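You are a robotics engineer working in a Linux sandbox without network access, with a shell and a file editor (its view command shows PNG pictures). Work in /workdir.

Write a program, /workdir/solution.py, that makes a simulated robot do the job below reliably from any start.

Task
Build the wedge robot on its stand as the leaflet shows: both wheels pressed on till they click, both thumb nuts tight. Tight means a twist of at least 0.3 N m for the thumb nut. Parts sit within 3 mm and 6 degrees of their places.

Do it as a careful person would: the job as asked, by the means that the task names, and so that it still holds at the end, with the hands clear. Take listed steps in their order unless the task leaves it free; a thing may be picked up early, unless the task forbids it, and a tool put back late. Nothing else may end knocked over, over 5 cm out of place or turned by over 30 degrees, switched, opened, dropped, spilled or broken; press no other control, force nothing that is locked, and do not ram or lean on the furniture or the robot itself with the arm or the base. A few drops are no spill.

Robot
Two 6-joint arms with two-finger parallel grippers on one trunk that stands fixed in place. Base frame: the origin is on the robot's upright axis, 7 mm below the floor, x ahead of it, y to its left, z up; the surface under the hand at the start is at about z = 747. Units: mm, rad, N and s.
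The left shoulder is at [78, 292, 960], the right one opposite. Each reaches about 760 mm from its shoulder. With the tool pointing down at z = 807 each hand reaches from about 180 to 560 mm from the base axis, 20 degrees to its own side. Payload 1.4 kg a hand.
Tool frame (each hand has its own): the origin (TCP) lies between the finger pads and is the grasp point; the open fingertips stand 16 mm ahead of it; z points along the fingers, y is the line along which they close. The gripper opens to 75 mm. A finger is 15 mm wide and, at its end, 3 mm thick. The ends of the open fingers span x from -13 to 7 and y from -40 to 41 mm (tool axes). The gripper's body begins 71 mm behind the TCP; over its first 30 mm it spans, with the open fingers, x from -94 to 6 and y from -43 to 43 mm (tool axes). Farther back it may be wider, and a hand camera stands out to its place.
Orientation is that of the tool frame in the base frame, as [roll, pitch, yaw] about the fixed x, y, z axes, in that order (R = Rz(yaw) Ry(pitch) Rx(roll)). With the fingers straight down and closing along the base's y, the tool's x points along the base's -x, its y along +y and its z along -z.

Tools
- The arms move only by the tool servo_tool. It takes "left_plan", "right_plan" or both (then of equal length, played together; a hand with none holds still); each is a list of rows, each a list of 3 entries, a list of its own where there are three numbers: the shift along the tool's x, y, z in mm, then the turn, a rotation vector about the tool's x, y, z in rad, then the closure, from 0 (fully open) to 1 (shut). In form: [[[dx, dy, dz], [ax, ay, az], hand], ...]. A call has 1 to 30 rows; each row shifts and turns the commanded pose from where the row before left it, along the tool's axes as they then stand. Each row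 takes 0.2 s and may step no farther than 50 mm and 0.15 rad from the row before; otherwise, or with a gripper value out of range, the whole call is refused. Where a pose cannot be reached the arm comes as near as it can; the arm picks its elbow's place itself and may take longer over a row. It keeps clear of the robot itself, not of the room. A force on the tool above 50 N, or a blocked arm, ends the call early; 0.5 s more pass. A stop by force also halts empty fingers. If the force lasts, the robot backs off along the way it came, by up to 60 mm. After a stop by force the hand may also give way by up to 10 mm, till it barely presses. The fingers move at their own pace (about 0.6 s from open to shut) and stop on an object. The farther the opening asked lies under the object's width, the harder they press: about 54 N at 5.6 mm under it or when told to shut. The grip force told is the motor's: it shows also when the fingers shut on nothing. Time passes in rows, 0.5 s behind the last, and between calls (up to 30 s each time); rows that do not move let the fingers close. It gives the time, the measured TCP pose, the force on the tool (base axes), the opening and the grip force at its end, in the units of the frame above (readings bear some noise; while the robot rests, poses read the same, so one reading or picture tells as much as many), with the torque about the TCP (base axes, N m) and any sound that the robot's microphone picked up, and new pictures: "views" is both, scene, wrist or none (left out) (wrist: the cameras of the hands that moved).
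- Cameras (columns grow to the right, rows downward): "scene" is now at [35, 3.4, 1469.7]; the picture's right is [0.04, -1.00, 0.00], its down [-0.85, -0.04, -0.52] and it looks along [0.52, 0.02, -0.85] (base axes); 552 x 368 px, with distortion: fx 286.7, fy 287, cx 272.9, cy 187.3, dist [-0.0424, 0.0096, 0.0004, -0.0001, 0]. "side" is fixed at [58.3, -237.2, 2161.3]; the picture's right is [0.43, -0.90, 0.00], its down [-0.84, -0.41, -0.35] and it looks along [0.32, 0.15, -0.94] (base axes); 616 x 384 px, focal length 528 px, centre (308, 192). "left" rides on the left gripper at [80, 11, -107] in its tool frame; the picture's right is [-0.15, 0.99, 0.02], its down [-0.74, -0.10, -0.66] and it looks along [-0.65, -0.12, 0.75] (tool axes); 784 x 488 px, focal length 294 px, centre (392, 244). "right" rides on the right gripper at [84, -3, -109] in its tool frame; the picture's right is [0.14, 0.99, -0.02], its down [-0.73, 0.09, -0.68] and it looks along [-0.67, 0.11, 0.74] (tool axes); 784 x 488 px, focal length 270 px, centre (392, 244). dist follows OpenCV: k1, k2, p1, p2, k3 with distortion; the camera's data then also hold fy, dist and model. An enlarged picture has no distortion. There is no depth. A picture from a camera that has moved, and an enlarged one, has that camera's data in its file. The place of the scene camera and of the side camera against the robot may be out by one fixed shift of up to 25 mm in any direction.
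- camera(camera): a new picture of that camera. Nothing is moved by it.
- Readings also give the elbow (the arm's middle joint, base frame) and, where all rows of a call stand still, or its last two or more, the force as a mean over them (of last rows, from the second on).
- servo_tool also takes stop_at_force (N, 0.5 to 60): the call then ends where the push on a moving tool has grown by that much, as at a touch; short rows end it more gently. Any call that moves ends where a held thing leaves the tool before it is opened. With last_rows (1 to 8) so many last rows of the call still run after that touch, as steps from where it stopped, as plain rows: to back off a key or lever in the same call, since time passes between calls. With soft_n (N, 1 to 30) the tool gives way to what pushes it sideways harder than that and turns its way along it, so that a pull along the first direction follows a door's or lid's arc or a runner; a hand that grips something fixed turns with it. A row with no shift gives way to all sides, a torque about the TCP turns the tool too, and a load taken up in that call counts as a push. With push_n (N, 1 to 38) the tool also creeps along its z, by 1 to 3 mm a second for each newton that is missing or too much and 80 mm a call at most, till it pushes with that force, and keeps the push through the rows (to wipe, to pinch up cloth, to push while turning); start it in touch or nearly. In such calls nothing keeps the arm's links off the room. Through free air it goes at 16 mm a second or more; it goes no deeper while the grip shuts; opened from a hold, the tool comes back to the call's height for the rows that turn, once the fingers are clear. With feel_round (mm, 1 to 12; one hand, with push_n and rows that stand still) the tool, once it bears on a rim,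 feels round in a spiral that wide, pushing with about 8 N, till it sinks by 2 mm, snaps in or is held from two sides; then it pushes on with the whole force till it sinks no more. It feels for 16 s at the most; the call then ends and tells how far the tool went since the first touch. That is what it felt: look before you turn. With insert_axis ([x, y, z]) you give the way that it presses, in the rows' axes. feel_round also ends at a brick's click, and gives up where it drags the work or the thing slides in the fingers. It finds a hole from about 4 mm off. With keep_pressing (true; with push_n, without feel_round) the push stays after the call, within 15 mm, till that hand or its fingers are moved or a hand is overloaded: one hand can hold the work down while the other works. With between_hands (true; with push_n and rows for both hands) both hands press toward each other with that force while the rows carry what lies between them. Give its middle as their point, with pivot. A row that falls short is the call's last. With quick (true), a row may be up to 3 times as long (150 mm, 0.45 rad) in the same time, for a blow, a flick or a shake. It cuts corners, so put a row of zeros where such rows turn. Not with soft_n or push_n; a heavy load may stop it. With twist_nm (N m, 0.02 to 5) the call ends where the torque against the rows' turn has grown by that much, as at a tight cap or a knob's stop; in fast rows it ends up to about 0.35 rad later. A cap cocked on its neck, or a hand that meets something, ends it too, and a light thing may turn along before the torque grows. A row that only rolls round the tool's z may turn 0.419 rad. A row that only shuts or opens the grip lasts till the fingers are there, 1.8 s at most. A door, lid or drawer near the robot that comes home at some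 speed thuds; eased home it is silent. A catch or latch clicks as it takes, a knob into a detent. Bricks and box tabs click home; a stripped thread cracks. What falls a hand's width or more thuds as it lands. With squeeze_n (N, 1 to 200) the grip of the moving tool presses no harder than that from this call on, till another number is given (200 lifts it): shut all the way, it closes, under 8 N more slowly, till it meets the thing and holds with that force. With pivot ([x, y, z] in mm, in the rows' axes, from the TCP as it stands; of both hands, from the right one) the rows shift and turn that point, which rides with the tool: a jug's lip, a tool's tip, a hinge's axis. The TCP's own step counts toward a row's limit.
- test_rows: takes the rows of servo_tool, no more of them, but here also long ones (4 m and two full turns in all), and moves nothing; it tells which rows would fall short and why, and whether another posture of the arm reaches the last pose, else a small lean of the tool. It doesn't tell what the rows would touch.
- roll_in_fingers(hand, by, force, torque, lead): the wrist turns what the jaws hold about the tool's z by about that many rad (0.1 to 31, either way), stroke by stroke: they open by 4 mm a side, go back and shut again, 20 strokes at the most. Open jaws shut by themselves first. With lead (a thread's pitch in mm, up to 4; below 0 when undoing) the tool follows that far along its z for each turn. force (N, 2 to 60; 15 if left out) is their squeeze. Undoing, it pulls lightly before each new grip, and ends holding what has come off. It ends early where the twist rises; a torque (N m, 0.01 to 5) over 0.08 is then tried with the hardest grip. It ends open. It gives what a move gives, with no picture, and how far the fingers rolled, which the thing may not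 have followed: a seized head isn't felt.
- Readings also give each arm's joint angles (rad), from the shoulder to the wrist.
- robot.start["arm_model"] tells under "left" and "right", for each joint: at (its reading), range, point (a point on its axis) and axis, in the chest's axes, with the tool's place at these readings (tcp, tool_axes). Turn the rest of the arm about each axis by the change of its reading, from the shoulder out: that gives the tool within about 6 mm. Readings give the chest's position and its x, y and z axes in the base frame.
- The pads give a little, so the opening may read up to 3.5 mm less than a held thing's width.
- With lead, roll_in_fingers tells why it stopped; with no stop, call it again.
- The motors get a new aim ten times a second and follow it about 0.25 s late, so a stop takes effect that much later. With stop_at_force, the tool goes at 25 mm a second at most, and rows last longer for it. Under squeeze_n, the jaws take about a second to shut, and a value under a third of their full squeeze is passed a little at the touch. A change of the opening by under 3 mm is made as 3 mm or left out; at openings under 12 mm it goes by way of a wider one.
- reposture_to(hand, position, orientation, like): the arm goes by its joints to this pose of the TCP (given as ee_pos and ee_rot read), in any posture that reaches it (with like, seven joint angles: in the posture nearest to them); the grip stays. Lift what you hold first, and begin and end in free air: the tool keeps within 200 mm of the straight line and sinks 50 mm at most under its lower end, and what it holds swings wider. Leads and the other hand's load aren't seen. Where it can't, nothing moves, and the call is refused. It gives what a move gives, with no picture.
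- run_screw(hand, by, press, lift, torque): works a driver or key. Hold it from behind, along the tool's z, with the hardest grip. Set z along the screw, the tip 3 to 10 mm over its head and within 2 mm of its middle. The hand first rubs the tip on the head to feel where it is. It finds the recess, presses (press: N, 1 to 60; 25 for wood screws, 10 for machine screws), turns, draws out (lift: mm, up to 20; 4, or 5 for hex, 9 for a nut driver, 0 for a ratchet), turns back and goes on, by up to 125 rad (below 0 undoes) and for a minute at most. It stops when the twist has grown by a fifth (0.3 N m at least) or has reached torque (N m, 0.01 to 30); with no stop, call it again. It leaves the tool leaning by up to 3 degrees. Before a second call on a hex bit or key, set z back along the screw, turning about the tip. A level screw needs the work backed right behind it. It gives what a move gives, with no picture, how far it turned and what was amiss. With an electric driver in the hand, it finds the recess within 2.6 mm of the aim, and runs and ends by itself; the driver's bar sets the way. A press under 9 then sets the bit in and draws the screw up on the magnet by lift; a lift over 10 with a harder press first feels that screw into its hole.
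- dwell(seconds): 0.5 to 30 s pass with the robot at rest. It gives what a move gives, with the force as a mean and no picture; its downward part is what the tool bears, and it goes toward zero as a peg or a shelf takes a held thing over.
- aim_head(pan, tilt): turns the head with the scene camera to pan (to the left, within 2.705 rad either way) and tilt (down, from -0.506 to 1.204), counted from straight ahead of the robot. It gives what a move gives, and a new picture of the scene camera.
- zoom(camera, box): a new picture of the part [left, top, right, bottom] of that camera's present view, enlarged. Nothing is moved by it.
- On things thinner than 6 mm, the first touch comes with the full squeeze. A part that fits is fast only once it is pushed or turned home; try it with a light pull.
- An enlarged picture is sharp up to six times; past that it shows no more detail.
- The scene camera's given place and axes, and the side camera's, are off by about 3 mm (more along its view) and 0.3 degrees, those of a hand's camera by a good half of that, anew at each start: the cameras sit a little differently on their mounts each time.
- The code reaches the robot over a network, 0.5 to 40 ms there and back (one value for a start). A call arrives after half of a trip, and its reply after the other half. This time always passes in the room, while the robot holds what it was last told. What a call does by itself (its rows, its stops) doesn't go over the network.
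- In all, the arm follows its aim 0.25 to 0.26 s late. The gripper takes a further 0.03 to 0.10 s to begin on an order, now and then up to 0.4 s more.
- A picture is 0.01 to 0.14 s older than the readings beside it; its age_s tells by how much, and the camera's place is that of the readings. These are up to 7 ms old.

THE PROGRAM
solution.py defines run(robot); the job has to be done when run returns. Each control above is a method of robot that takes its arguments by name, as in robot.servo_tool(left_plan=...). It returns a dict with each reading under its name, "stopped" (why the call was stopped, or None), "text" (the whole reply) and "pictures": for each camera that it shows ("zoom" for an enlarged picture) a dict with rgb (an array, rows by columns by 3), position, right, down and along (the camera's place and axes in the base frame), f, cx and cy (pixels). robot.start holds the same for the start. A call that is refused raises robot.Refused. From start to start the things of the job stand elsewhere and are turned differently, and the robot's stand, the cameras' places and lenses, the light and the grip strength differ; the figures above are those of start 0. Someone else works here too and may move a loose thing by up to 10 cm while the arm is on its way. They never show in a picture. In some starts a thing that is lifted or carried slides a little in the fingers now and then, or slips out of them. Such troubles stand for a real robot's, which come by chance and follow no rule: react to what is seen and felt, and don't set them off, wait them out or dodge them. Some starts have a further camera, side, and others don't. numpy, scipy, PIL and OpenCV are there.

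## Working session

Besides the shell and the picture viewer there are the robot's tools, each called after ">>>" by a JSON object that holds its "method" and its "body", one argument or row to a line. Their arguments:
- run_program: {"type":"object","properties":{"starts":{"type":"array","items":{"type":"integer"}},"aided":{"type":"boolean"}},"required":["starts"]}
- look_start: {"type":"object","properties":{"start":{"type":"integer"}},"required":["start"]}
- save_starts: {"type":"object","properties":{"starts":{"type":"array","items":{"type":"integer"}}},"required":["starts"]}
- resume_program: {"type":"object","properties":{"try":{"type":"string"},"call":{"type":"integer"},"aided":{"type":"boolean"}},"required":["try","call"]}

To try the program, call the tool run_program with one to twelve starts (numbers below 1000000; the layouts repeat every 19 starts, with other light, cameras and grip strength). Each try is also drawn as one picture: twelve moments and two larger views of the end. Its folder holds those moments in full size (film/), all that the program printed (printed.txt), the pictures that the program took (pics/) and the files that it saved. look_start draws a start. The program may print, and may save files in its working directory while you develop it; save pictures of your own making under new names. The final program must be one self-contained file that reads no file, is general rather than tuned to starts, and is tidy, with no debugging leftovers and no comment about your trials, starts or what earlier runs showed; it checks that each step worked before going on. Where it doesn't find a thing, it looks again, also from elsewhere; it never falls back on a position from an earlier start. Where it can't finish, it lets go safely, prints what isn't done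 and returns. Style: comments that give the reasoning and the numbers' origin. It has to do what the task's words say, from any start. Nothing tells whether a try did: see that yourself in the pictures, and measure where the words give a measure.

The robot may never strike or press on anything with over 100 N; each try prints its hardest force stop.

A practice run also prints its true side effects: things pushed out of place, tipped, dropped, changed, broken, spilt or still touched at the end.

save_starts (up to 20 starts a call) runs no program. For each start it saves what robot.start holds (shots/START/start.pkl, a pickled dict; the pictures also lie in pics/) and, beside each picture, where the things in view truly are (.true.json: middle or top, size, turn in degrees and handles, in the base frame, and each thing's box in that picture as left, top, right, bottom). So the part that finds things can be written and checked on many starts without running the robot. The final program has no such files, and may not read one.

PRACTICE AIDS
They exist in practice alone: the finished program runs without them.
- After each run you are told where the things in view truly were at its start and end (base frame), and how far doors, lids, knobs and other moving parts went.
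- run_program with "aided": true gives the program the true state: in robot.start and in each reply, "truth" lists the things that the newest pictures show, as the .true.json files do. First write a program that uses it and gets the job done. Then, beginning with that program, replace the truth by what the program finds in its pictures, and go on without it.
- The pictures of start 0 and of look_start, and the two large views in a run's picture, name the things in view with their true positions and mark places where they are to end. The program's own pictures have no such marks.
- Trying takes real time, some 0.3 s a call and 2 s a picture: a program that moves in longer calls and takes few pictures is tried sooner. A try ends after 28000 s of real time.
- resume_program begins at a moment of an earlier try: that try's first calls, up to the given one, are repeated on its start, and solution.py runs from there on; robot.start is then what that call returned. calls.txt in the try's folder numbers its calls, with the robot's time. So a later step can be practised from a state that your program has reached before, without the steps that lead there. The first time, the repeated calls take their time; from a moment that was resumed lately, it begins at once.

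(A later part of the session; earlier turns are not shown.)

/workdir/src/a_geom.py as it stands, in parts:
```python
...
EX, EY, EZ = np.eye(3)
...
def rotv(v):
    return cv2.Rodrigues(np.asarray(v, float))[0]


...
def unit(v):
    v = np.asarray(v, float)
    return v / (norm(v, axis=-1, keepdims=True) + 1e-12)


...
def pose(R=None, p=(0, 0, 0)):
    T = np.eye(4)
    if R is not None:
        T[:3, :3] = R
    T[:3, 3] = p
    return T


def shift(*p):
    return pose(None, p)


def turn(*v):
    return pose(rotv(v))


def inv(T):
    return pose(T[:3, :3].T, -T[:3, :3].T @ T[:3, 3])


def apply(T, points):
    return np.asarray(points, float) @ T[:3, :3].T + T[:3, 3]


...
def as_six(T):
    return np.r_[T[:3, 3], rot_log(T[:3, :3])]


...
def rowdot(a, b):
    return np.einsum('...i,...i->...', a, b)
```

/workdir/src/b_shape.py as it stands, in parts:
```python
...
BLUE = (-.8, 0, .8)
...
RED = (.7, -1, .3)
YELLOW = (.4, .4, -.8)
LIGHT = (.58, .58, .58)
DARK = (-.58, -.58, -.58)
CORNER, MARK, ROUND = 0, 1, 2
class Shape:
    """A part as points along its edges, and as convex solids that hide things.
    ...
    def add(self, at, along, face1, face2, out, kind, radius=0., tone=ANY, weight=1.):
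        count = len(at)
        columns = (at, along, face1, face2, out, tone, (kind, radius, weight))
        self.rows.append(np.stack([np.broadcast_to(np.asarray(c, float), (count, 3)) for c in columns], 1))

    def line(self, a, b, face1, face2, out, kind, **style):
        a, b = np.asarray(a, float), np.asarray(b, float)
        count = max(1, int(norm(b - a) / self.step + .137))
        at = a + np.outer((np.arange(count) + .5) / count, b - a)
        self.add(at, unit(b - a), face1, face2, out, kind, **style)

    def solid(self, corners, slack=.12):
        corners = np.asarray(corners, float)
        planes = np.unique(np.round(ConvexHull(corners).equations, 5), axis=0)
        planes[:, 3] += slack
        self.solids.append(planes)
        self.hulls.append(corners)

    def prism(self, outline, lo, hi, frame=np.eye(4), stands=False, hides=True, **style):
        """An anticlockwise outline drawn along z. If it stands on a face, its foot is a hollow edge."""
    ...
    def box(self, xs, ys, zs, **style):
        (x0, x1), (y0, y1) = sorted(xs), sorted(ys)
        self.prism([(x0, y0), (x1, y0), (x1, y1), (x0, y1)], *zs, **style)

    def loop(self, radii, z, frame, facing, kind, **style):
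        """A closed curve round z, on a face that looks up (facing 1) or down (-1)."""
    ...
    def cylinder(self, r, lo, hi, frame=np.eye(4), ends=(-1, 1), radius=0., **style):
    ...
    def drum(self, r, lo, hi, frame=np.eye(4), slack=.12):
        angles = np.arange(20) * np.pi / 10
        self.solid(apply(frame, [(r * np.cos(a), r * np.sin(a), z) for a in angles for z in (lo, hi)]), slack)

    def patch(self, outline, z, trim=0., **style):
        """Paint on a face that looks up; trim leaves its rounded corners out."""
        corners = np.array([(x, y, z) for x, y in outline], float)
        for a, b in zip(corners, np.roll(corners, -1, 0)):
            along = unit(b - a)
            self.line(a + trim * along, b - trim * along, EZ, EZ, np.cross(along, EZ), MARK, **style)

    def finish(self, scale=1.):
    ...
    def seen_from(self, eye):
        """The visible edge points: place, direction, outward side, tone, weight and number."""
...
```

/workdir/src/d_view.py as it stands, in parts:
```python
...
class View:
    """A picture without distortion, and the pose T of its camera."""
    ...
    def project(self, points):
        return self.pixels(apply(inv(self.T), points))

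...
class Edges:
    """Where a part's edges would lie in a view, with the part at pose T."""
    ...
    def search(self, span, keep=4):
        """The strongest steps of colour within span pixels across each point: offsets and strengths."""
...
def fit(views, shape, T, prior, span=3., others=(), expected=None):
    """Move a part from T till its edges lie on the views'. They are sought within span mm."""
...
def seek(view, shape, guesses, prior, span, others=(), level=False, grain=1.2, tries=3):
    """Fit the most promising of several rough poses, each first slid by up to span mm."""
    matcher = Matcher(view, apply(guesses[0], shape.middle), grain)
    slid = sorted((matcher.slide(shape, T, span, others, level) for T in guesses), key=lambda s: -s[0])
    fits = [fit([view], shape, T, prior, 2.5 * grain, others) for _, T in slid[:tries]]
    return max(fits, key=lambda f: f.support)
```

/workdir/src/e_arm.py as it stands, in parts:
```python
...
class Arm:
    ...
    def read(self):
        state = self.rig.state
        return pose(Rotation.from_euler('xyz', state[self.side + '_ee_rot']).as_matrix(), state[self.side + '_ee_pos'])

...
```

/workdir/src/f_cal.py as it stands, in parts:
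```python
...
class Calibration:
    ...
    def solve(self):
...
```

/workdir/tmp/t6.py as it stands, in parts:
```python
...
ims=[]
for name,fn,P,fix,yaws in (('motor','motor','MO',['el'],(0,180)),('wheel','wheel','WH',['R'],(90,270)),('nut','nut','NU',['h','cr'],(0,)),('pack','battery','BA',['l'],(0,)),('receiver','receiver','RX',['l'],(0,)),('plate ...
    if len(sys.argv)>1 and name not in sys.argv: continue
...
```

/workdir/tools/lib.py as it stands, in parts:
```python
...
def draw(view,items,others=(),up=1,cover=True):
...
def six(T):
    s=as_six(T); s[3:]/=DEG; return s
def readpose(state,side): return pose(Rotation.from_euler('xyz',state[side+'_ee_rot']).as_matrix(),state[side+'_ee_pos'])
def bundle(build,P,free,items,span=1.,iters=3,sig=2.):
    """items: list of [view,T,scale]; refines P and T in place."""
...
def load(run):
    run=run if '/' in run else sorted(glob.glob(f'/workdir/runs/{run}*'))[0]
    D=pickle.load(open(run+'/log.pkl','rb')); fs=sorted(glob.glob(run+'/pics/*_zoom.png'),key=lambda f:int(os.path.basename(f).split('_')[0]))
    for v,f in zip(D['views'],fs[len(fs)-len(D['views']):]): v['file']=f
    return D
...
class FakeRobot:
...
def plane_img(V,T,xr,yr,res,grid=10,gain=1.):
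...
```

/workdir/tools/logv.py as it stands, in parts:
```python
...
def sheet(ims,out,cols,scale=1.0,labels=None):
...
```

View /workdir/tmp/a.png

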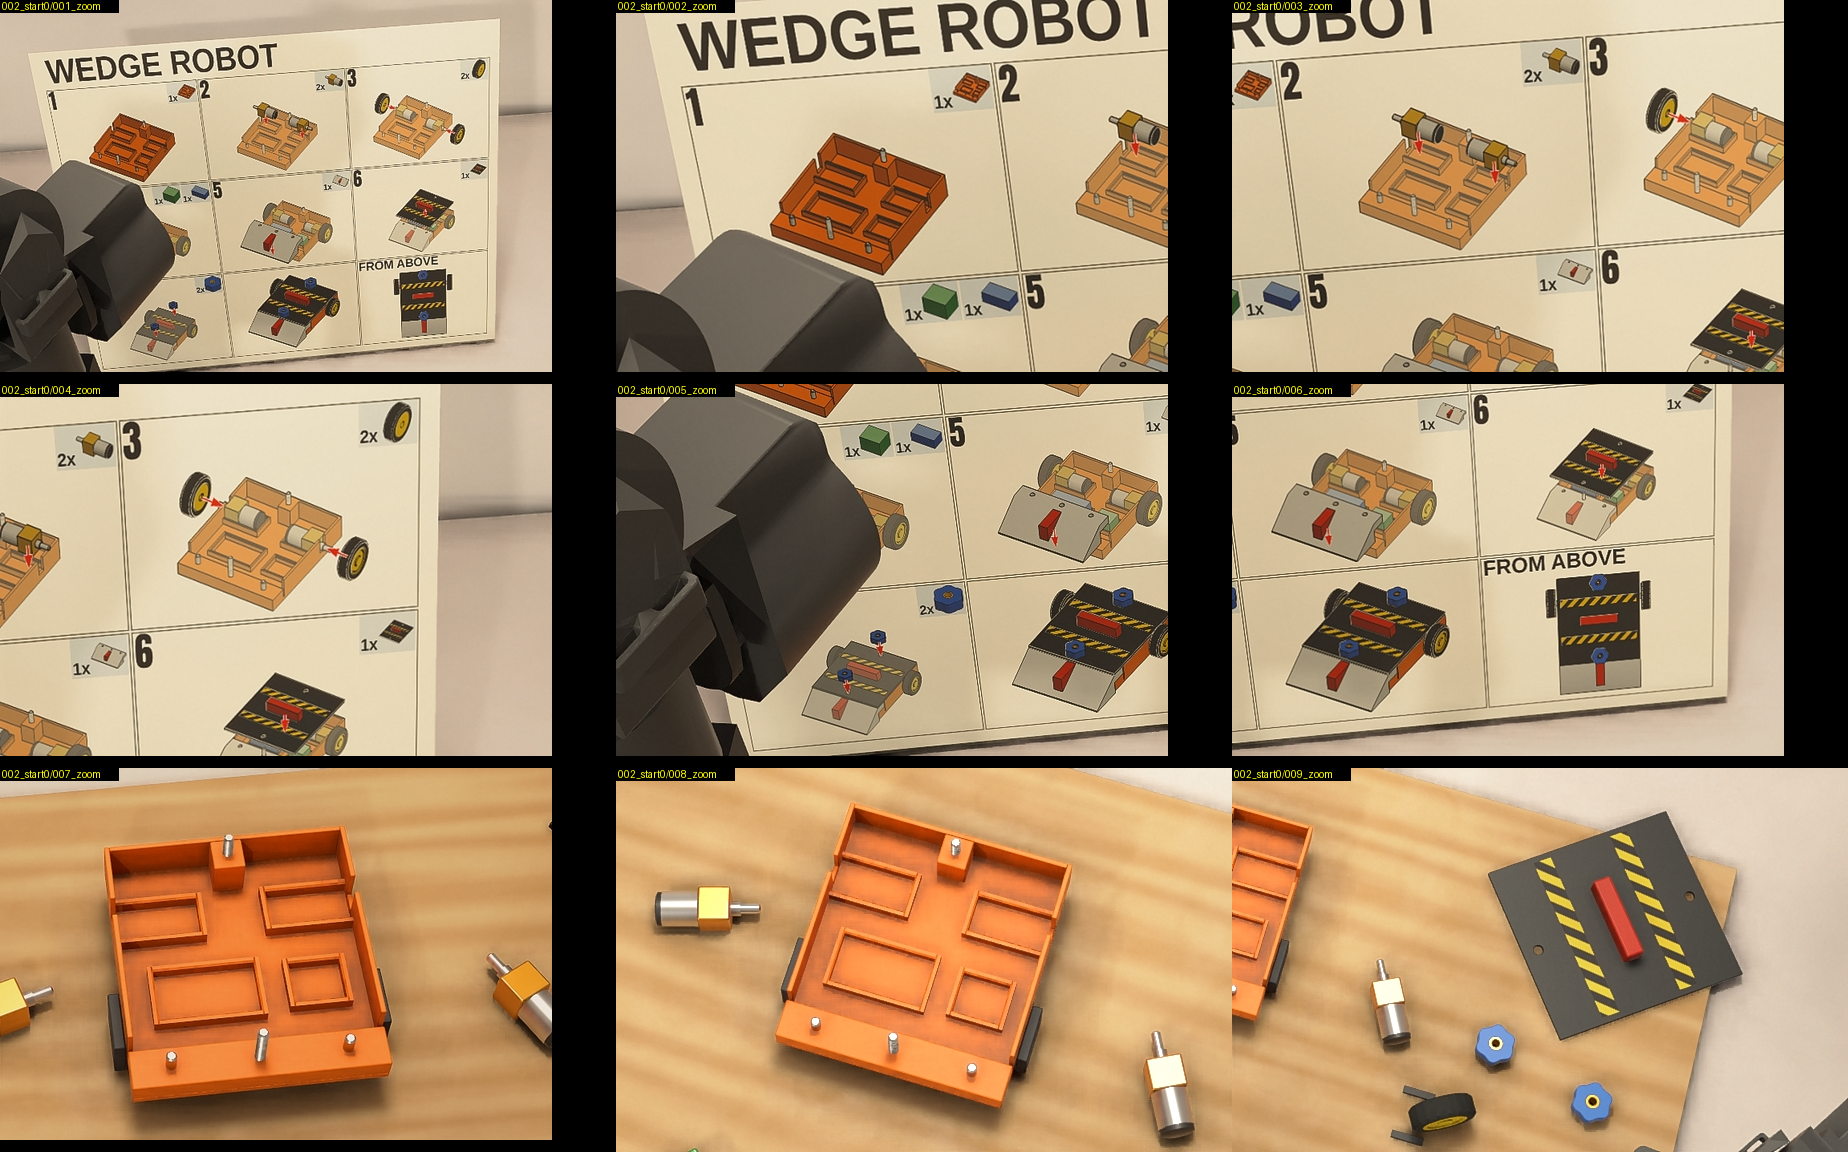

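```bash
cd /workdir && sed -i "s/('motor','motor','MO',\['el'\]/('motor','motor','MO',['g']/" tmp/t6.py && python3 tmp/t6.py motor nut pack receiver plate ramp; cat > tmp/t7.py <<'E'
exec(open('tools/lib.py').read()); M={}; M.update(globals()); exec(open('dev/models.py').read(),M)
P=dict(M['FI']); items=[]
for n in range(20):
    st=FakeRobot(n).start
    for side in('left','right'):
        V=View(st['pictures'][side]); V.T=inv(readpose(st,side))@V.T
        F=seek(V,M['fingers'](P,75.),[np.eye(4)],belief(2,.003),6,grain=.6)
        items.append([V,F.T,75.,(),F.support])
print(np.array([i[4] for i in items]))
good=[i for i in items if i[4]>.5]
_b=belief
import types
def belief(mm,rad,frame=np.eye(4)): return _b(2,.003) if mm==20 else _b(mm,rad,frame)
free=[k for k in P if k not in('xf','zt','yi','z1')]
for sp in(1.5,.8,.4): sup=bundle(M['fingers'],P,free,good,sp,3)
S=np.array([six(i[1]) for i in good]); print(len(S),S.mean(0),S.std(0),S.std(0)/len(S)**.5)
ims=[]
for i in good[:4]:
    im=draw(i[0],[(M['fingers'](P,75.),i[1])],up=3); c=(i[0].project(np.array([0,0,-10.]))*3).astype(int); ims.append(im[c[1]-150:c[1]+300,c[0]-480:c[0]+480])
sheet(ims,'tmp/a.png',2,.9)
E
python3 tmp/t7.py
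```

```text
motor [0.37 0.26 0.39 0.63 0.37 0.56 0.67 0.52 0.49 0.56 0.45 0.46 0.56 0.49 0.62 0.67 0.64 0.65 0.53 0.53 0.5  0.52 0.68 0.64]
span 1.2 support [0.33 0.76 0.82 0.91] gl=19.75 gr=0.30 cr=11.30 cl=43.10 el=46.45 er=10.89 kr=4.63 kl=6.68 sr=3.07 sl=18.83
span 0.4 support [0.73 0.82 0.85 0.9 ] gl=19.76 gr=0.27(±0.10) cr=11.32 cl=43.07(±0.09) el=46.35(±0.10) er=10.95 kr=4.64 kl=6.62 sr=3.09 sl=18.84
  err [-2.81  1.33 -7.74] [3.5  2.25 3.27] along ray 7.46
nut [0.07 0.85 0.75 0.92 0.1  0.86 0.75 0.94 0.72 0.9  0.79 0.87 0.69 0.8  0.76 0.81 0.72 0.8  0.78 0.81 0.77 0.82 0.75 0.77]
span 1.2 support [0.21 0.94 0.98 1.  ] r0=13.63(±0.31) r6=0.97 r12=0.01 lo=4.90(±0.24) rr=0.04(±0.09) io=4.84(±0.11) ii=3.24 ih=15.32
span 0.4 support [0.85 0.94 0.98 1.  ] r0=13.61(±0.32) r6=0.97 r12=0.01 lo=4.97(±0.24) rr=-0.03(±0.10) io=4.83(±0.11) ii=3.24 ih=15.37
  err [-5.89  0.85 -0.04] [4.11 2.59 1.08] along ray -1.28
pack [0.5  0.46 0.59 0.7  0.39 0.37 0.54 0.74 0.56 0.73 0.54 0.75]
span 1.2 support [0.56 0.94 0.96 0.98] w=15.07 h=21.01(±0.09) r=2.39(±0.15) ll=24.90 lw=9.20 lz=20.97
span 0.4 support [0.76 0.96 0.97 0.99] w=15.04 h=21.02(±0.10) r=2.34(±0.16) ll=24.89 lw=9.19 lz=20.97
  err [-7.02  3.43 -3.19] [2.86 0.7  1.2 ] along ray 1.78
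receiver [0.71 0.87 0.68 0.77 0.53 0.91 0.66 0.84 0.71 0.79 0.45 0.6 ]
span 1.2 support [0.78 0.9  0.94 0.98] w=11.97 h=18.99(±0.08) r=1.91(±0.15) ll=12.57 lw=7.34 lz=18.95
span 0.4 support [0.77 0.9  0.94 0.98] w=11.96 h=18.95(±0.09) r=1.78(±0.16) ll=12.57 lw=7.34 lz=18.94
  err [-5.08  1.25 -3.04] [2.81 1.16 0.71] along ray 2.72
plate [0.85 0.8  0.78 0.57 0.83 0.7  0.86 0.81 0.87 0.89 0.89 0.79]
span 1.2 support [0.6  0.91 0.94 0.98] Y=75.25 t=4.24 hl=31.69 hw=6.64 hh=20.58 hr=-0.21(±0.11) hy=63.25 ho=3.75 b0=24.99 b1=39.39 per=18.69 x0=-56.20 sw=9.37 sl=14.51
span 0.4 support [0.83 0.92 0.94 0.98] Y=75.24 t=4.46 hl=31.76 hw=6.65 hh=20.81 hr=-0.18(±0.13) hy=63.23 ho=3.73 b0=25.01 b1=39.41 per=18.70 x0=-56.21 sw=9.36 sl=14.50
  err [-3.82 -1.76 -5.73] [4.18 2.71 1.04] along ray 6.19
ramp [0.72 0.7  0.73 0.36 0.66 0.76 0.67 0.29 0.72 0.35 0.66 0.74]
span 1.2 support [0.41 0.81 0.91 0.95] yb=10.50 yk=-12.06 yt=-61.83 zt=0.13 h=30.82 zb=18.97 yu=-12.26(±0.09) hx=48.05 hr=3.42 fw=6.74 fy0=-13.05 fy1=-51.63 fh=29.95
span 0.4 support [0.71 0.83 0.91 0.95] yb=10.48 yk=-12.01 yt=-62.07 zt=0.01 h=30.26(±0.08) zb=18.45(±0.09) yu=-12.43(±0.12) hx=48.05 hr=3.41 fw=6.74 fy0=-13.04 fy1=-51.72 fh=29.67
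  err [-6.83  5.9  -2.21] [1.6  1.18 1.7 ] along ray -1.2
[0.71 0.7  0.73 0.79 0.74 0.84 0.62 0.77 0.66 0.74 0.69 0.74 0.8  0.77 0.73 0.79 0.72 0.74 0.72 0.74 0.68 0.81 0.66 0.73 0.68 0.75 0.72 0.82 0.72 0.89 0.68 0.69 0.76
 0.63 0.72 0.83 0.85 0.76 0.76 0.8 ]
span 1.5 support [0.85 0.94 0.97 1.  ] xb=-6.96(±0.16) t0=3.58(±0.17) t1=8.88(±0.13) t2=28.38(±0.14) xb2=-46.67(±0.53) yi1=1.08 yi2=2.30(±0.11) rr=2.09(±0.31)
span 0.8 support [0.84 0.95 0.98 1.  ] xb=-6.97(±0.18) t0=3.51(±0.25) t1=8.96(±0.13) t2=28.36(±0.15) xb2=-46.95(±0.54) yi1=1.15 yi2=2.36(±0.11) rr=2.13(±0.34)
span 0.4 support [0.86 0.95 0.98 1.  ] xb=-6.98(±0.18) t0=3.63(±0.25) t1=8.95(±0.13) t2=28.32(±0.15) xb2=-46.86(±0.54) yi1=1.13 yi2=2.33(±0.11) rr=2.15(±0.34)
40 [ 0.42 -0.09  3.89 -0.02  0.53  0.03] [1.91 1.16 1.38 0.18 0.27 0.19] [0.3  0.18 0.22 0.03 0.04 0.03]
```

View /workdir/tmp/a.png

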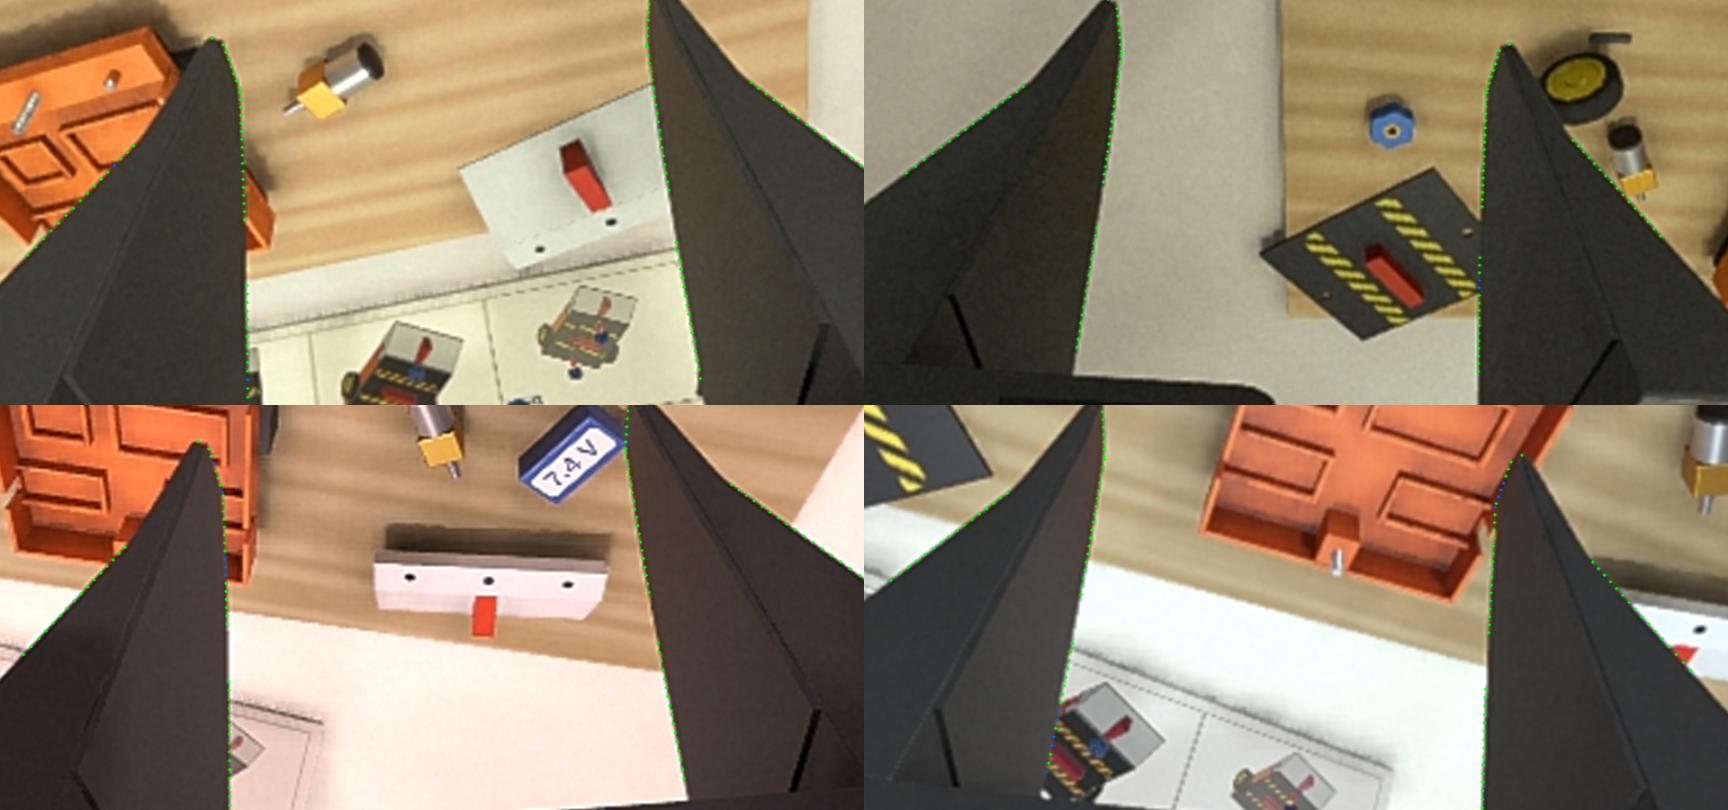

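```bash
cd /workdir && sed -i "s/('motor','motor','MO',\['g'\]/('motor','motor','MO',['cr','gr']/" tmp/t6.py && sed -i "s/^MO=dict.*/MO=dict(g=11,gl=19.2,gr=1.,cr=11,cl=42,el=45,er=10.6,kr=4.5,kl=6.4,sr=3,sl=18.3)/; s/^WH=dict.*/WH=dict(R=24,w=8,tr=3.4,hi=16.2,ho=16.2,xo=8,br=4.2,dr=13.3)/; s/^NU=dict.*/NU=dict(r0=14,r6=1.,r12=0,h=15,lo=5,rr=0,io=5,ii=3.3,ih=15.3,cr=9)/" dev/models.py && sed -i "s/'NU',\['h','cr'\]/'NU',['h','cr','r0','rr']/" tmp/t6.py && python3 tmp/t6.py motor wheel nut; cp tmp/a.png tmp/b.png
cat >> dev/models.py <<'E'
FI=dict(xf=6.4,zt=16.5,xb=-6.5,t0=3.5,z1=-11,t1=8.9,t2=18.6,xb2=-46.5,yi2=2.3,rr=1.5,xf1=6.2)
def fingers(p=FI,width=75.):
    globals().update(p); s=Shape(1.5)
    for d in(1,-1):
        Q=lambda x,y,z:np.array([x,d*(width/2+y),z])
        k=dict(radius=rr,tone=DARK); back=unit([-44,0,40]); inner=-d*EY
        o0=unit([0,d*5,1]);o1=unit([0,d*2.3,1])
        s.line(Q(xf,t0,zt-1),Q(xf,t1,z1),EX,o0,o0,CORNER,**k); s.line(Q(xf,t1,z1),Q(xf,t2,-33),EX,o1,o1,CORNER,**k)
        s.line(Q(xb,0,zt),Q(xb2,yi2,-27),back,inner,back,CORNER,**k)
        s.line(Q(xb+1,0,zt),Q(xf-1,0,zt),EZ,inner,EZ,CORNER,weight=2,**k)
        s.line(Q(xf,.9,zt),Q(xf,t0-.9,zt),EZ,EX,EZ,CORNER,weight=3,**k)
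        s.solid([Q(x,y,z) for z,b,t in((zt,xb,t0),(z1,-30,t1)) for x in(b,xf) for y in(1.5,t)],.9)
    return s.finish()
E
cat > tmp/t7.py <<'E'
exec(open('tools/lib.py').read()); M={}; M.update(globals()); exec(open('dev/models.py').read(),M)
P=dict(M['FI']); items=[]
for n in range(20):
    st=FakeRobot(n).start
    for side in('left','right'):
        V=View(st['pictures'][side]); V.T=inv(readpose(st,side))@V.T
        F=seek(V,M['fingers'](P,75.),[np.eye(4)],belief(2,.003),6,grain=.6)
        items.append([V,F.T,75.,(),F.support])
print(np.array([i[4] for i in items]))
free=[k for k in P if k not in('rr','xf1')]
for it in range(10):
    n=len(free); H=np.eye(n)/4; g=np.zeros(n); m=M['fingers'](P); var=[M['fingers']({**P,k:P[k]+.002}) for k in free]; sup=[]
    for item in items:
        V=item[0]; pr=belief(1.7,.003,V.T); F=fit([V],m,item[1],pr,1.,expected=np.eye(4)); item[1]=T=F.T; sup.append(F.support)
        e=Edges(V,m,T); pl,st=e.search(3); tr=st/(1+(pl/.9)**2)**2; pk=tr.argmax(1); r=np.arange(len(pk))
        w=tr[r,pk]*e.weight/8/np.hypot(.3,.08*e.zoom)**2; res=pl[r,pk]; eye=apply(inv(T),V.T[:3,3]); Jp=np.zeros((len(res),n))
        for j,mv in enumerate(var):
            at,*_,idx=mv.seen_from(eye); full=np.full((len(m.at),3),np.nan); full[idx]=at
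            Jp[:,j]=np.nan_to_num(rowdot((full[e.index]-e.at)/.002,e.slope[:,:3]))
        A=e.slope; AA=np.linalg.inv(A.T@(A*w[:,None])+pr); B=Jp.T@(A*w[:,None])
        H+=Jp.T@(Jp*w[:,None])-B@AA@B.T; g+=Jp.T@(w*res)-B@AA@(A.T@(w*res)-pr@as_six(T))
    for k,x in zip(free,np.linalg.solve(H,g)): P[k]+=x
print({k:round(float(v),2) for k,v in P.items()},np.sqrt(np.diag(np.linalg.inv(H))),np.percentile(sup,[0,25,50]))
S=np.array([six(inv(i[0].T)@inv(i[1])@i[0].T) for i in items]); print(len(S),S.mean(0),S.std(0),np.abs(S).max(0)); print(np.sqrt(np.diag(np.linalg.inv(F.information))))
E
python3 tmp/t7.py
```

```text
motor [0.37 0.31 0.33 0.85 0.52 0.86 0.82 0.86 0.86 0.89 0.71 0.88 0.76 0.77 0.7  0.79 0.86 0.88 0.86 0.9  0.92 0.9  0.87 0.87]
span 1.2 support [0.33 0.8  0.9  0.97] g=10.89 gl=19.91 cl=42.40 el=45.64 er=10.59 kr=4.53 kl=6.10 sr=3.00 sl=17.94
span 0.4 support [0.73 0.87 0.91 0.95] g=10.93 gl=19.92 cl=42.31 el=45.48 er=10.61 kr=4.53 kl=6.01 sr=3.02 sl=17.84
  err [-4.63  1.25 -3.73] [3.41 1.66 1.44] along ray 2.26
wheel [0.83 0.93 0.97 0.9  0.97 0.9  0.92 0.9  0.95 0.87 0.59 0.95 0.97 0.92 0.96 0.89 0.99 0.94 0.99 0.95 0.97 0.96 0.77 0.98]
span 1.2 support [0.74 0.93 0.96 1.  ] w=7.98 tr=3.46 hi=16.24 ho=16.30 xo=7.94 br=4.26 dr=13.31
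span 0.4 support [0.74 0.93 0.96 0.99] w=7.98 tr=3.38 hi=16.24 ho=16.30 xo=7.94 br=4.29 dr=13.32
  err [-5.59  0.97 -1.35] [3.58 2.57 1.01] along ray -0.32
nut [0.09 0.98 0.99 0.93 0.19 0.93 1.   0.92 0.94 0.92 0.98 0.96 0.94 0.9  0.98 0.96 0.92 0.95 1.   0.91 1.   0.85 1.   0.85]
span 1.2 support [0.13 0.93 0.97 1.  ] r6=1.00 r12=0.00 lo=4.67 io=4.98 ii=3.33 ih=15.34
span 0.4 support [0.84 0.94 0.98 1.  ] r6=1.00 r12=0.01 lo=4.67 io=4.97 ii=3.33 ih=15.37
  err [-5.7   0.05 -3.58] [3.82 3.2  0.85] along ray 3.7
[0.95 0.92 0.97 0.77 0.95 0.88 0.97 0.89 0.99 0.81 0.98 0.99 0.91 0.9  0.97 0.91 0.92 0.8  0.99 0.76 0.95 0.8  0.98 0.97 1.   0.98 0.92 0.78 0.96 0.74 1.   0.9  1.
 0.97 0.98 0.85 0.85 0.92 0.91 0.85]
{'xf': 6.56, 'zt': 16.32, 'xb': -7.16, 't0': 3.46, 'z1': -10.91, 't1': 8.15, 't2': 17.4, 'xb2': -45.29, 'yi2': 1.92, 'rr': 1.5, 'xf1': 6.2} [0.27 0.27 0.28 0.04 0.32 0.06 0.12 0.54 0.09] [0.89 0.95 0.97]
40 [ 0.18  0.01 -0.04  0.01 -0.   -0.03] [1.09 1.29 1.77 0.04 0.05 0.09] [2.07 3.   4.67 0.11 0.14 0.24]
[0.09 0.07 0.18 0.   0.   0.  ]
```

View /workdir/tmp/b.png

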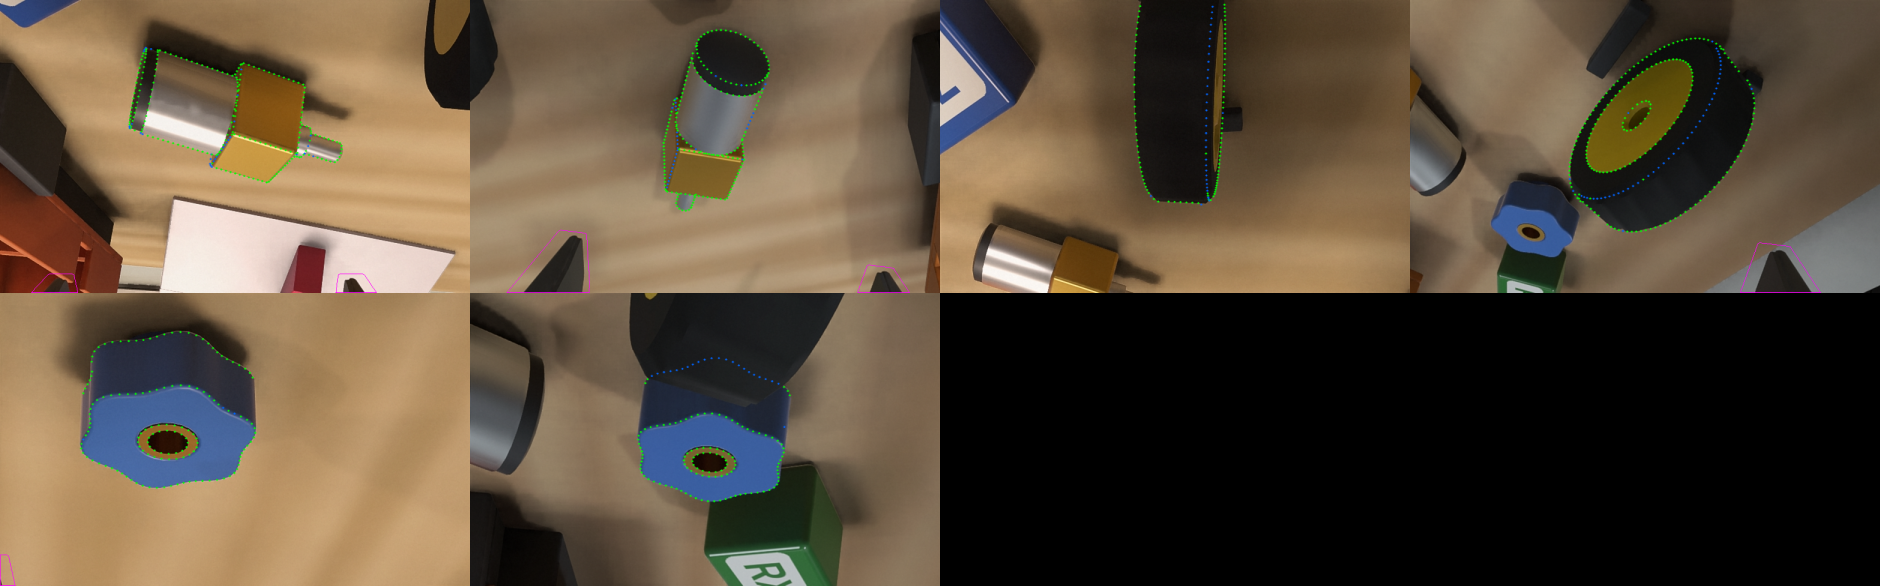

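```bash
cd /workdir && cat >> src/c_parts.py <<'E'


ALONG_X = pose(np.c_[EY, EZ, EX])


def motor_shape(scale):
    """x runs out along the shaft from the gearbox's face."""
    s = Shape(1.5)
    s.box((-19.9, 0), (-10.95, 10.95), (-10.95, 10.95), radius=1.)
    s.cylinder(11, -42.3, -19.9, ALONG_X, ends=())
    s.cylinder(10.6, -45.6, -42.3, ALONG_X, ends=(-1,), radius=.6, tone=DARK)
    spokes = np.array([rotv(k * np.pi / 20 * EX) @ EY for k in range(40)])
    for x, tone in ((-42.3, DARK), (-19.9, BLUE)):
        s.add(11 * spokes + x * EX, np.cross(EX, spokes), spokes, spokes, EX, MARK, tone=tone, weight=.7)
    s.cylinder(4.5, 0, 6, ALONG_X, ends=(1,), weight=.6)
    s.cylinder(3, 6, 17.9, ALONG_X, ends=(1,), radius=.6)
    return s.finish(scale)


def wheel_shape(scale):
    """The bore opens toward -x; the dished face looks along +x."""
    s = Shape(1.5)
    s.cylinder(24, -8, 8, ALONG_X, radius=3.4, tone=DARK, weight=.5)
    for end in (-1, 1):
        s.loop(16.27, 8 * end, ALONG_X, end, MARK, tone=YELLOW, weight=2)
    s.loop(4.3, -8, ALONG_X, -1, MARK, weight=.5)
    return s.finish(scale)


def nut_shape(scale):
    s = Shape(1.25)
    upright = np.eye(4)
    lobes = 13.9 + np.cos(np.arange(72) * np.pi / 6)
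    s.loop(lobes, 15, upright, 1, CORNER, tone=BLUE)
    s.loop(lobes, 4.8, upright, -1, CORNER, tone=BLUE)
    s.loop(4.95, 15.35, upright, 1, MARK, tone=YELLOW, weight=2)
    s.loop(3.3, 15.35, upright, 1, MARK, tone=DARK)
    s.drum(12.8, 4.8, 15, slack=.4)
    s.drum(9, 0, 4.8)
    pair = [(d * x, e * y, z) for d in (1, -1) for e in (1, -1) for z in (4.8, 15)
            for x, y in ((14.8, 1.2), (13.3, 3.5), (11, 5.8))]
    for k in range(3):
        s.solid(apply(turn(0, 0, k * np.pi / 3), pair), .4)
    return s.finish(scale)


def labelled_box(scale, long, wide, high, radius, label, tone):
    s = Shape(1.5)
    s.box((-long, long), (-wide, wide), (0, high), radius=radius, tone=tone)
    s.patch(np.array([(-1, -1), (1, -1), (1, 1), (-1, 1)]) * label, high, 3., tone=LIGHT)
    return s.finish(scale)


def plate_shape(scale):
    s = Shape(2.)
    s.box((-69.9, 69.9), (-75, 75), (0, 4.2), tone=DARK, weight=.5)
    s.box((-31.7, 31.7), (-6.65, 6.65), (4.2, 20.5), stands=True, tone=RED)
    stripe = np.array([(-56.1, 24.95), (-46.76, 24.95), (-32.3, 39.33), (-41.63, 39.33)])
    for d in (1, -1):
        s.loop(3.7, 4.2, shift(0, d * 63, 0), 1, MARK, weight=.5)
        for k in range(6):
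            s.patch(d * (stripe + (18.66 * k, 0)), 4.2, .7, tone=YELLOW)
    return s.finish(scale)


def ramp_shape(scale):
    """The origin is the top of the middle hole."""
    s = Shape(2.)
    s.prism([(-62, -31), (-12.3, -31), (-12, 0), (-62, -30.2)], -70, 70, ALONG_X)
    s.box((-70, 70), (-12, 10.5), (-11.9, 0))
    s.prism([(-51.7, -23.9), (-13.2, -.7), (-13.2, -.5), (-51.7, -.5)], -6.75, 6.75, ALONG_X, tone=RED, weight=1.5)
    for x in (-48, 0, 48):
        s.loop(3.4, 0, shift(x, 0, 0), 1, MARK, tone=DARK, weight=2.5)
    return s.finish(scale)


def finger_shape(opening):
    """The fingers' outline as the hand's camera sees it, in the tool's frame."""
    s = Shape(1.5)
    style = dict(radius=1.5, tone=DARK)
    for d in (1, -1):
        tip, knee, root, heel, back, flat_a, flat_b, end_a, end_b = np.array(
            [(6.56, 3.46, 15.3), (6.56, 8.15, -10.9), (6.56, 17.4, -33), (-7.16, 0, 16.3), (-45.3, 1.9, -27),
             (-6.16, 0, 16.3), (5.56, 0, 16.3), (6.56, .9, 16.3), (6.56, 2.56, 16.3)]
        ) * (1, d, 1) + d * opening / 2 * EY
        thin, thick, slope = unit((0, 5 * d, 1)), unit((0, 2.3 * d, 1)), unit((-44, 0, 40))
        s.line(tip, knee, EX, thin, thin, CORNER, **style)
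        s.line(knee, root, EX, thick, thick, CORNER, **style)
        s.line(heel, back, slope, -d * EY, slope, CORNER, **style)
        s.line(flat_a, flat_b, EZ, -d * EY, EZ, CORNER, weight=2, **style)
        s.line(end_a, end_b, EZ, EX, EZ, CORNER, weight=3, **style)
        cuts = [[(x, d * (opening / 2 + y), z) for x in (rear, 6.56) for y in (inner, outer)]
                for z, rear, inner, outer in ((16.3, -7.16, 0, 3.46), (-10.9, -31, 1.2, 8.15), (-60, -74, 3, 29))]
        s.solid(cuts[0] + cuts[1], .9)
        s.solid(cuts[1] + cuts[2], .9)
    return s.finish()
E
cat > tmp/t8.py <<'E'
exec(open('tools/lib.py').read())
ims=[]
for n in (0,1,6):
    st=FakeRobot(n).start
    for cam in ('side','scene'):
        V=View(st['pictures'][cam]); T=pose(np.c_[-EY,-EX,-EZ],(0,0,920))
        ims.append(plane_img(V,T,(-600,700),(-800,100),.6,100))
sheet(ims,'tmp/a.png',2,1.)
E
python3 tmp/t8.py; cat start0/pics/000_scene.json; python3 -c "
import pickle;s=pickle.load(open('shots/1/start.pkl','rb'));print(s.keys());print({k:v for k,v in s['pictures']['scene'].items() if k!='rgb'});print(s['text'][:1500])"; cat shots/1/pics/*scene.true.json | head -50
```

```text
{"position": [35.0, 3.4, 1469.7], "right": [0.0423, -0.9991, 0.0], "down": [-0.854, -0.0362, -0.519], "along": [0.5185, 0.022, -0.8548], "f": 286.7, "cx": 272.9, "cy": 187.3, "fy": 287.0, "dist": [-0.0424, 0.0096, 0.0004, -0.0001, 0], "model": "radial", "age_s": 0.032}dict_keys(['stopped', 'text', 't', 'left_ee_pos', 'left_ee_rot', 'left_force', 'left_torque', 'left_gripper_width', 'left_gripper_force', 'left_joint angles', 'left_elbow', 'right_ee_pos', 'right_ee_rot', 'right_force', 'right_torque', 'right_gripper_width', 'right_gripper_force', 'right_joint angles', 'right_elbow', 'chest position', 'chest axes',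 'head pan, tilt', 'pictures', 'arm_model'])
{'position': array([  27.6,  -25.6, 1466.9]), 'right': array([-0.3293, -0.9442,  0.    ]), 'down': array([-0.824 ,  0.2874, -0.4883]), 'along': array([ 0.4611, -0.1608, -0.8727]), 'f': 236.3, 'cx': 280.9, 'cy': 188.7, 'fy': 237.0, 'dist': array([-0.0856,  0.0174, -0.0006,  0.0003,  0.    ]), 'model': 'radial', 'age_s': 0.064}
t: 0.0
left_ee_pos: [261.0, 69.6, 1003.9]
left_ee_rot: [3.133, -0.014, 3.136]
left_force: [0.2, 0.6, 0.4]
left_torque: [0.0, 0.0, 0.01]
left_gripper_width: 74.9
left_gripper_force: 0.0
left_joint angles: [0.754, 0.267, 0.0, 1.429, 1.461, 1.567, 0.749]
left_elbow: [125.0, 239.1, 1214.9]
right_ee_pos: [294.0, -156.5, 980.7]
right_ee_rot: [3.136, -0.004, -3.14]
right_force: [0.3, 0.1, -0.2]
right_torque: [-0.01, -0.03, -0.02]
right_gripper_width: 74.9
right_gripper_force: 0.0
right_joint angles: [0.473, 0.155, 0.0, 1.656, 1.33, 1.566, 0.471]
right_elbow: [114.0, -272.1, 1221.0]
chest position: [-0.1, -0.0, 960.0]
chest axes: [[1.0, -0.0002, 0.0], [0.0002, 1.0, 0.0], [0.0, 0.0, 1.0]]
head pan, tilt: [-0.335, 1.061]
{"time_s": 0.0, "things": [{"name": "gear motor", "centre": [414.0, 37.0, 755.0], "size": [21.0, 21.0, 60.0], "yaw": -166.0, "tilt": 90, "foot_top_z": [745.0, 766.0], "box": [224, 197, 232, 212]}, {"name": "gear motor", "centre": [355.0, -273.0, 755.0], "size": [21.0, 21.0, 60.0], "yaw": -8.0, "tilt": 90, "foot_top_z": [745.0, 766.0], "box": [315, 187, 324, 201]}, {"name": "battery pack", "centre": [431.0, 104.0, 755.0], "size": [53.0, 28.0, 20.0], "yaw": 137.0, "tilt": 0, "foot_top_z": [745.0, 765.0], "box": [205, 206, 214, 214]}, {"name": "radio receiver", "centre": [181.0, -423.0, 754.0], "size": [26.0, 23.0, 18.0], "yaw": -110.0, "tilt": 0, "foot_top_z": [745.0, 763.0]}, {"name": "front ramp",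 "centre": [528.0, 55.0, 760.0], "size": [131.0, 68.0, 30.0], "yaw": 83.0, "tilt": 0, "foot_top_z": [745.0, 775.0], "box": [218, 169, 235, 184]}, {"name": "top plate", "centre": [421.0, -405.0, 755.0], "size": [131.0, 141.0, 20.0], "yaw": 20.0, "tilt": 0, "foot_top_z": [745.0, 765.0], "box": [323, 148, 369, 191]}, {"name": "robot wheel", "centre": [341.0, 56.0, 767.0], "size": [45.0, 45.0, 15.0], "yaw": 92.0, "tilt": 90, "foot_top_z": [740.0, 793.0], "box": [220, 218, 235, 229]}, {"name": "robot wheel", "centre": [258.0, -281.0, 767.0], "size": [45.0, 45.0, 15.0], "yaw": 49.0, "tilt": 90, "foot_top_z": [740.0, 793.0], "box": [326, 209, 341, 219]}, {"name": "thumb nut", "centre": [267.0, -387.0, 752.0], "size": [28.0, 24.0, 14.0], "yaw": 150.0, "tilt": 0, "foot_top_z": [745.0, 759.0], "box": [355, 200, 363, 208]}, {"name": "thumb nut", "centre": [384.0, 243.0, 752.0], "size": [28.0, 24.0, 14.0], "yaw": 62.0, "tilt": 0, "foot_top_z": [745.0, 759.0], "box": [166, 225, 174, 234]}, {"name": "robot chassis", "centre": [401.0, -124.0, 784.0], "size": [131.0, 141.0, 40.0], "yaw": -105.0, "tilt": 0, "foot_top_z": [764.0, 804.0], "box": [254, 169, 296, 212]}, {"name": "wedge work board", "centre": [392.0, -121.0, 753.0], "size": [732.0, 310.0, 34.0], "yaw": -105.0, "tilt": 0, "foot_top_z": [736.0, 770.0], "box": [164, 155, 384, 249]}, {"name": "wedge robot leaflet", "centre": [687.0, -307.0, 869.0], "size": [420.0, 193.0, 265.0], "yaw": -115.0, "tilt": 0, "foot_top_z": [736.0, 1002.0], "box": [238, 58, 361, 148]}]}
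```

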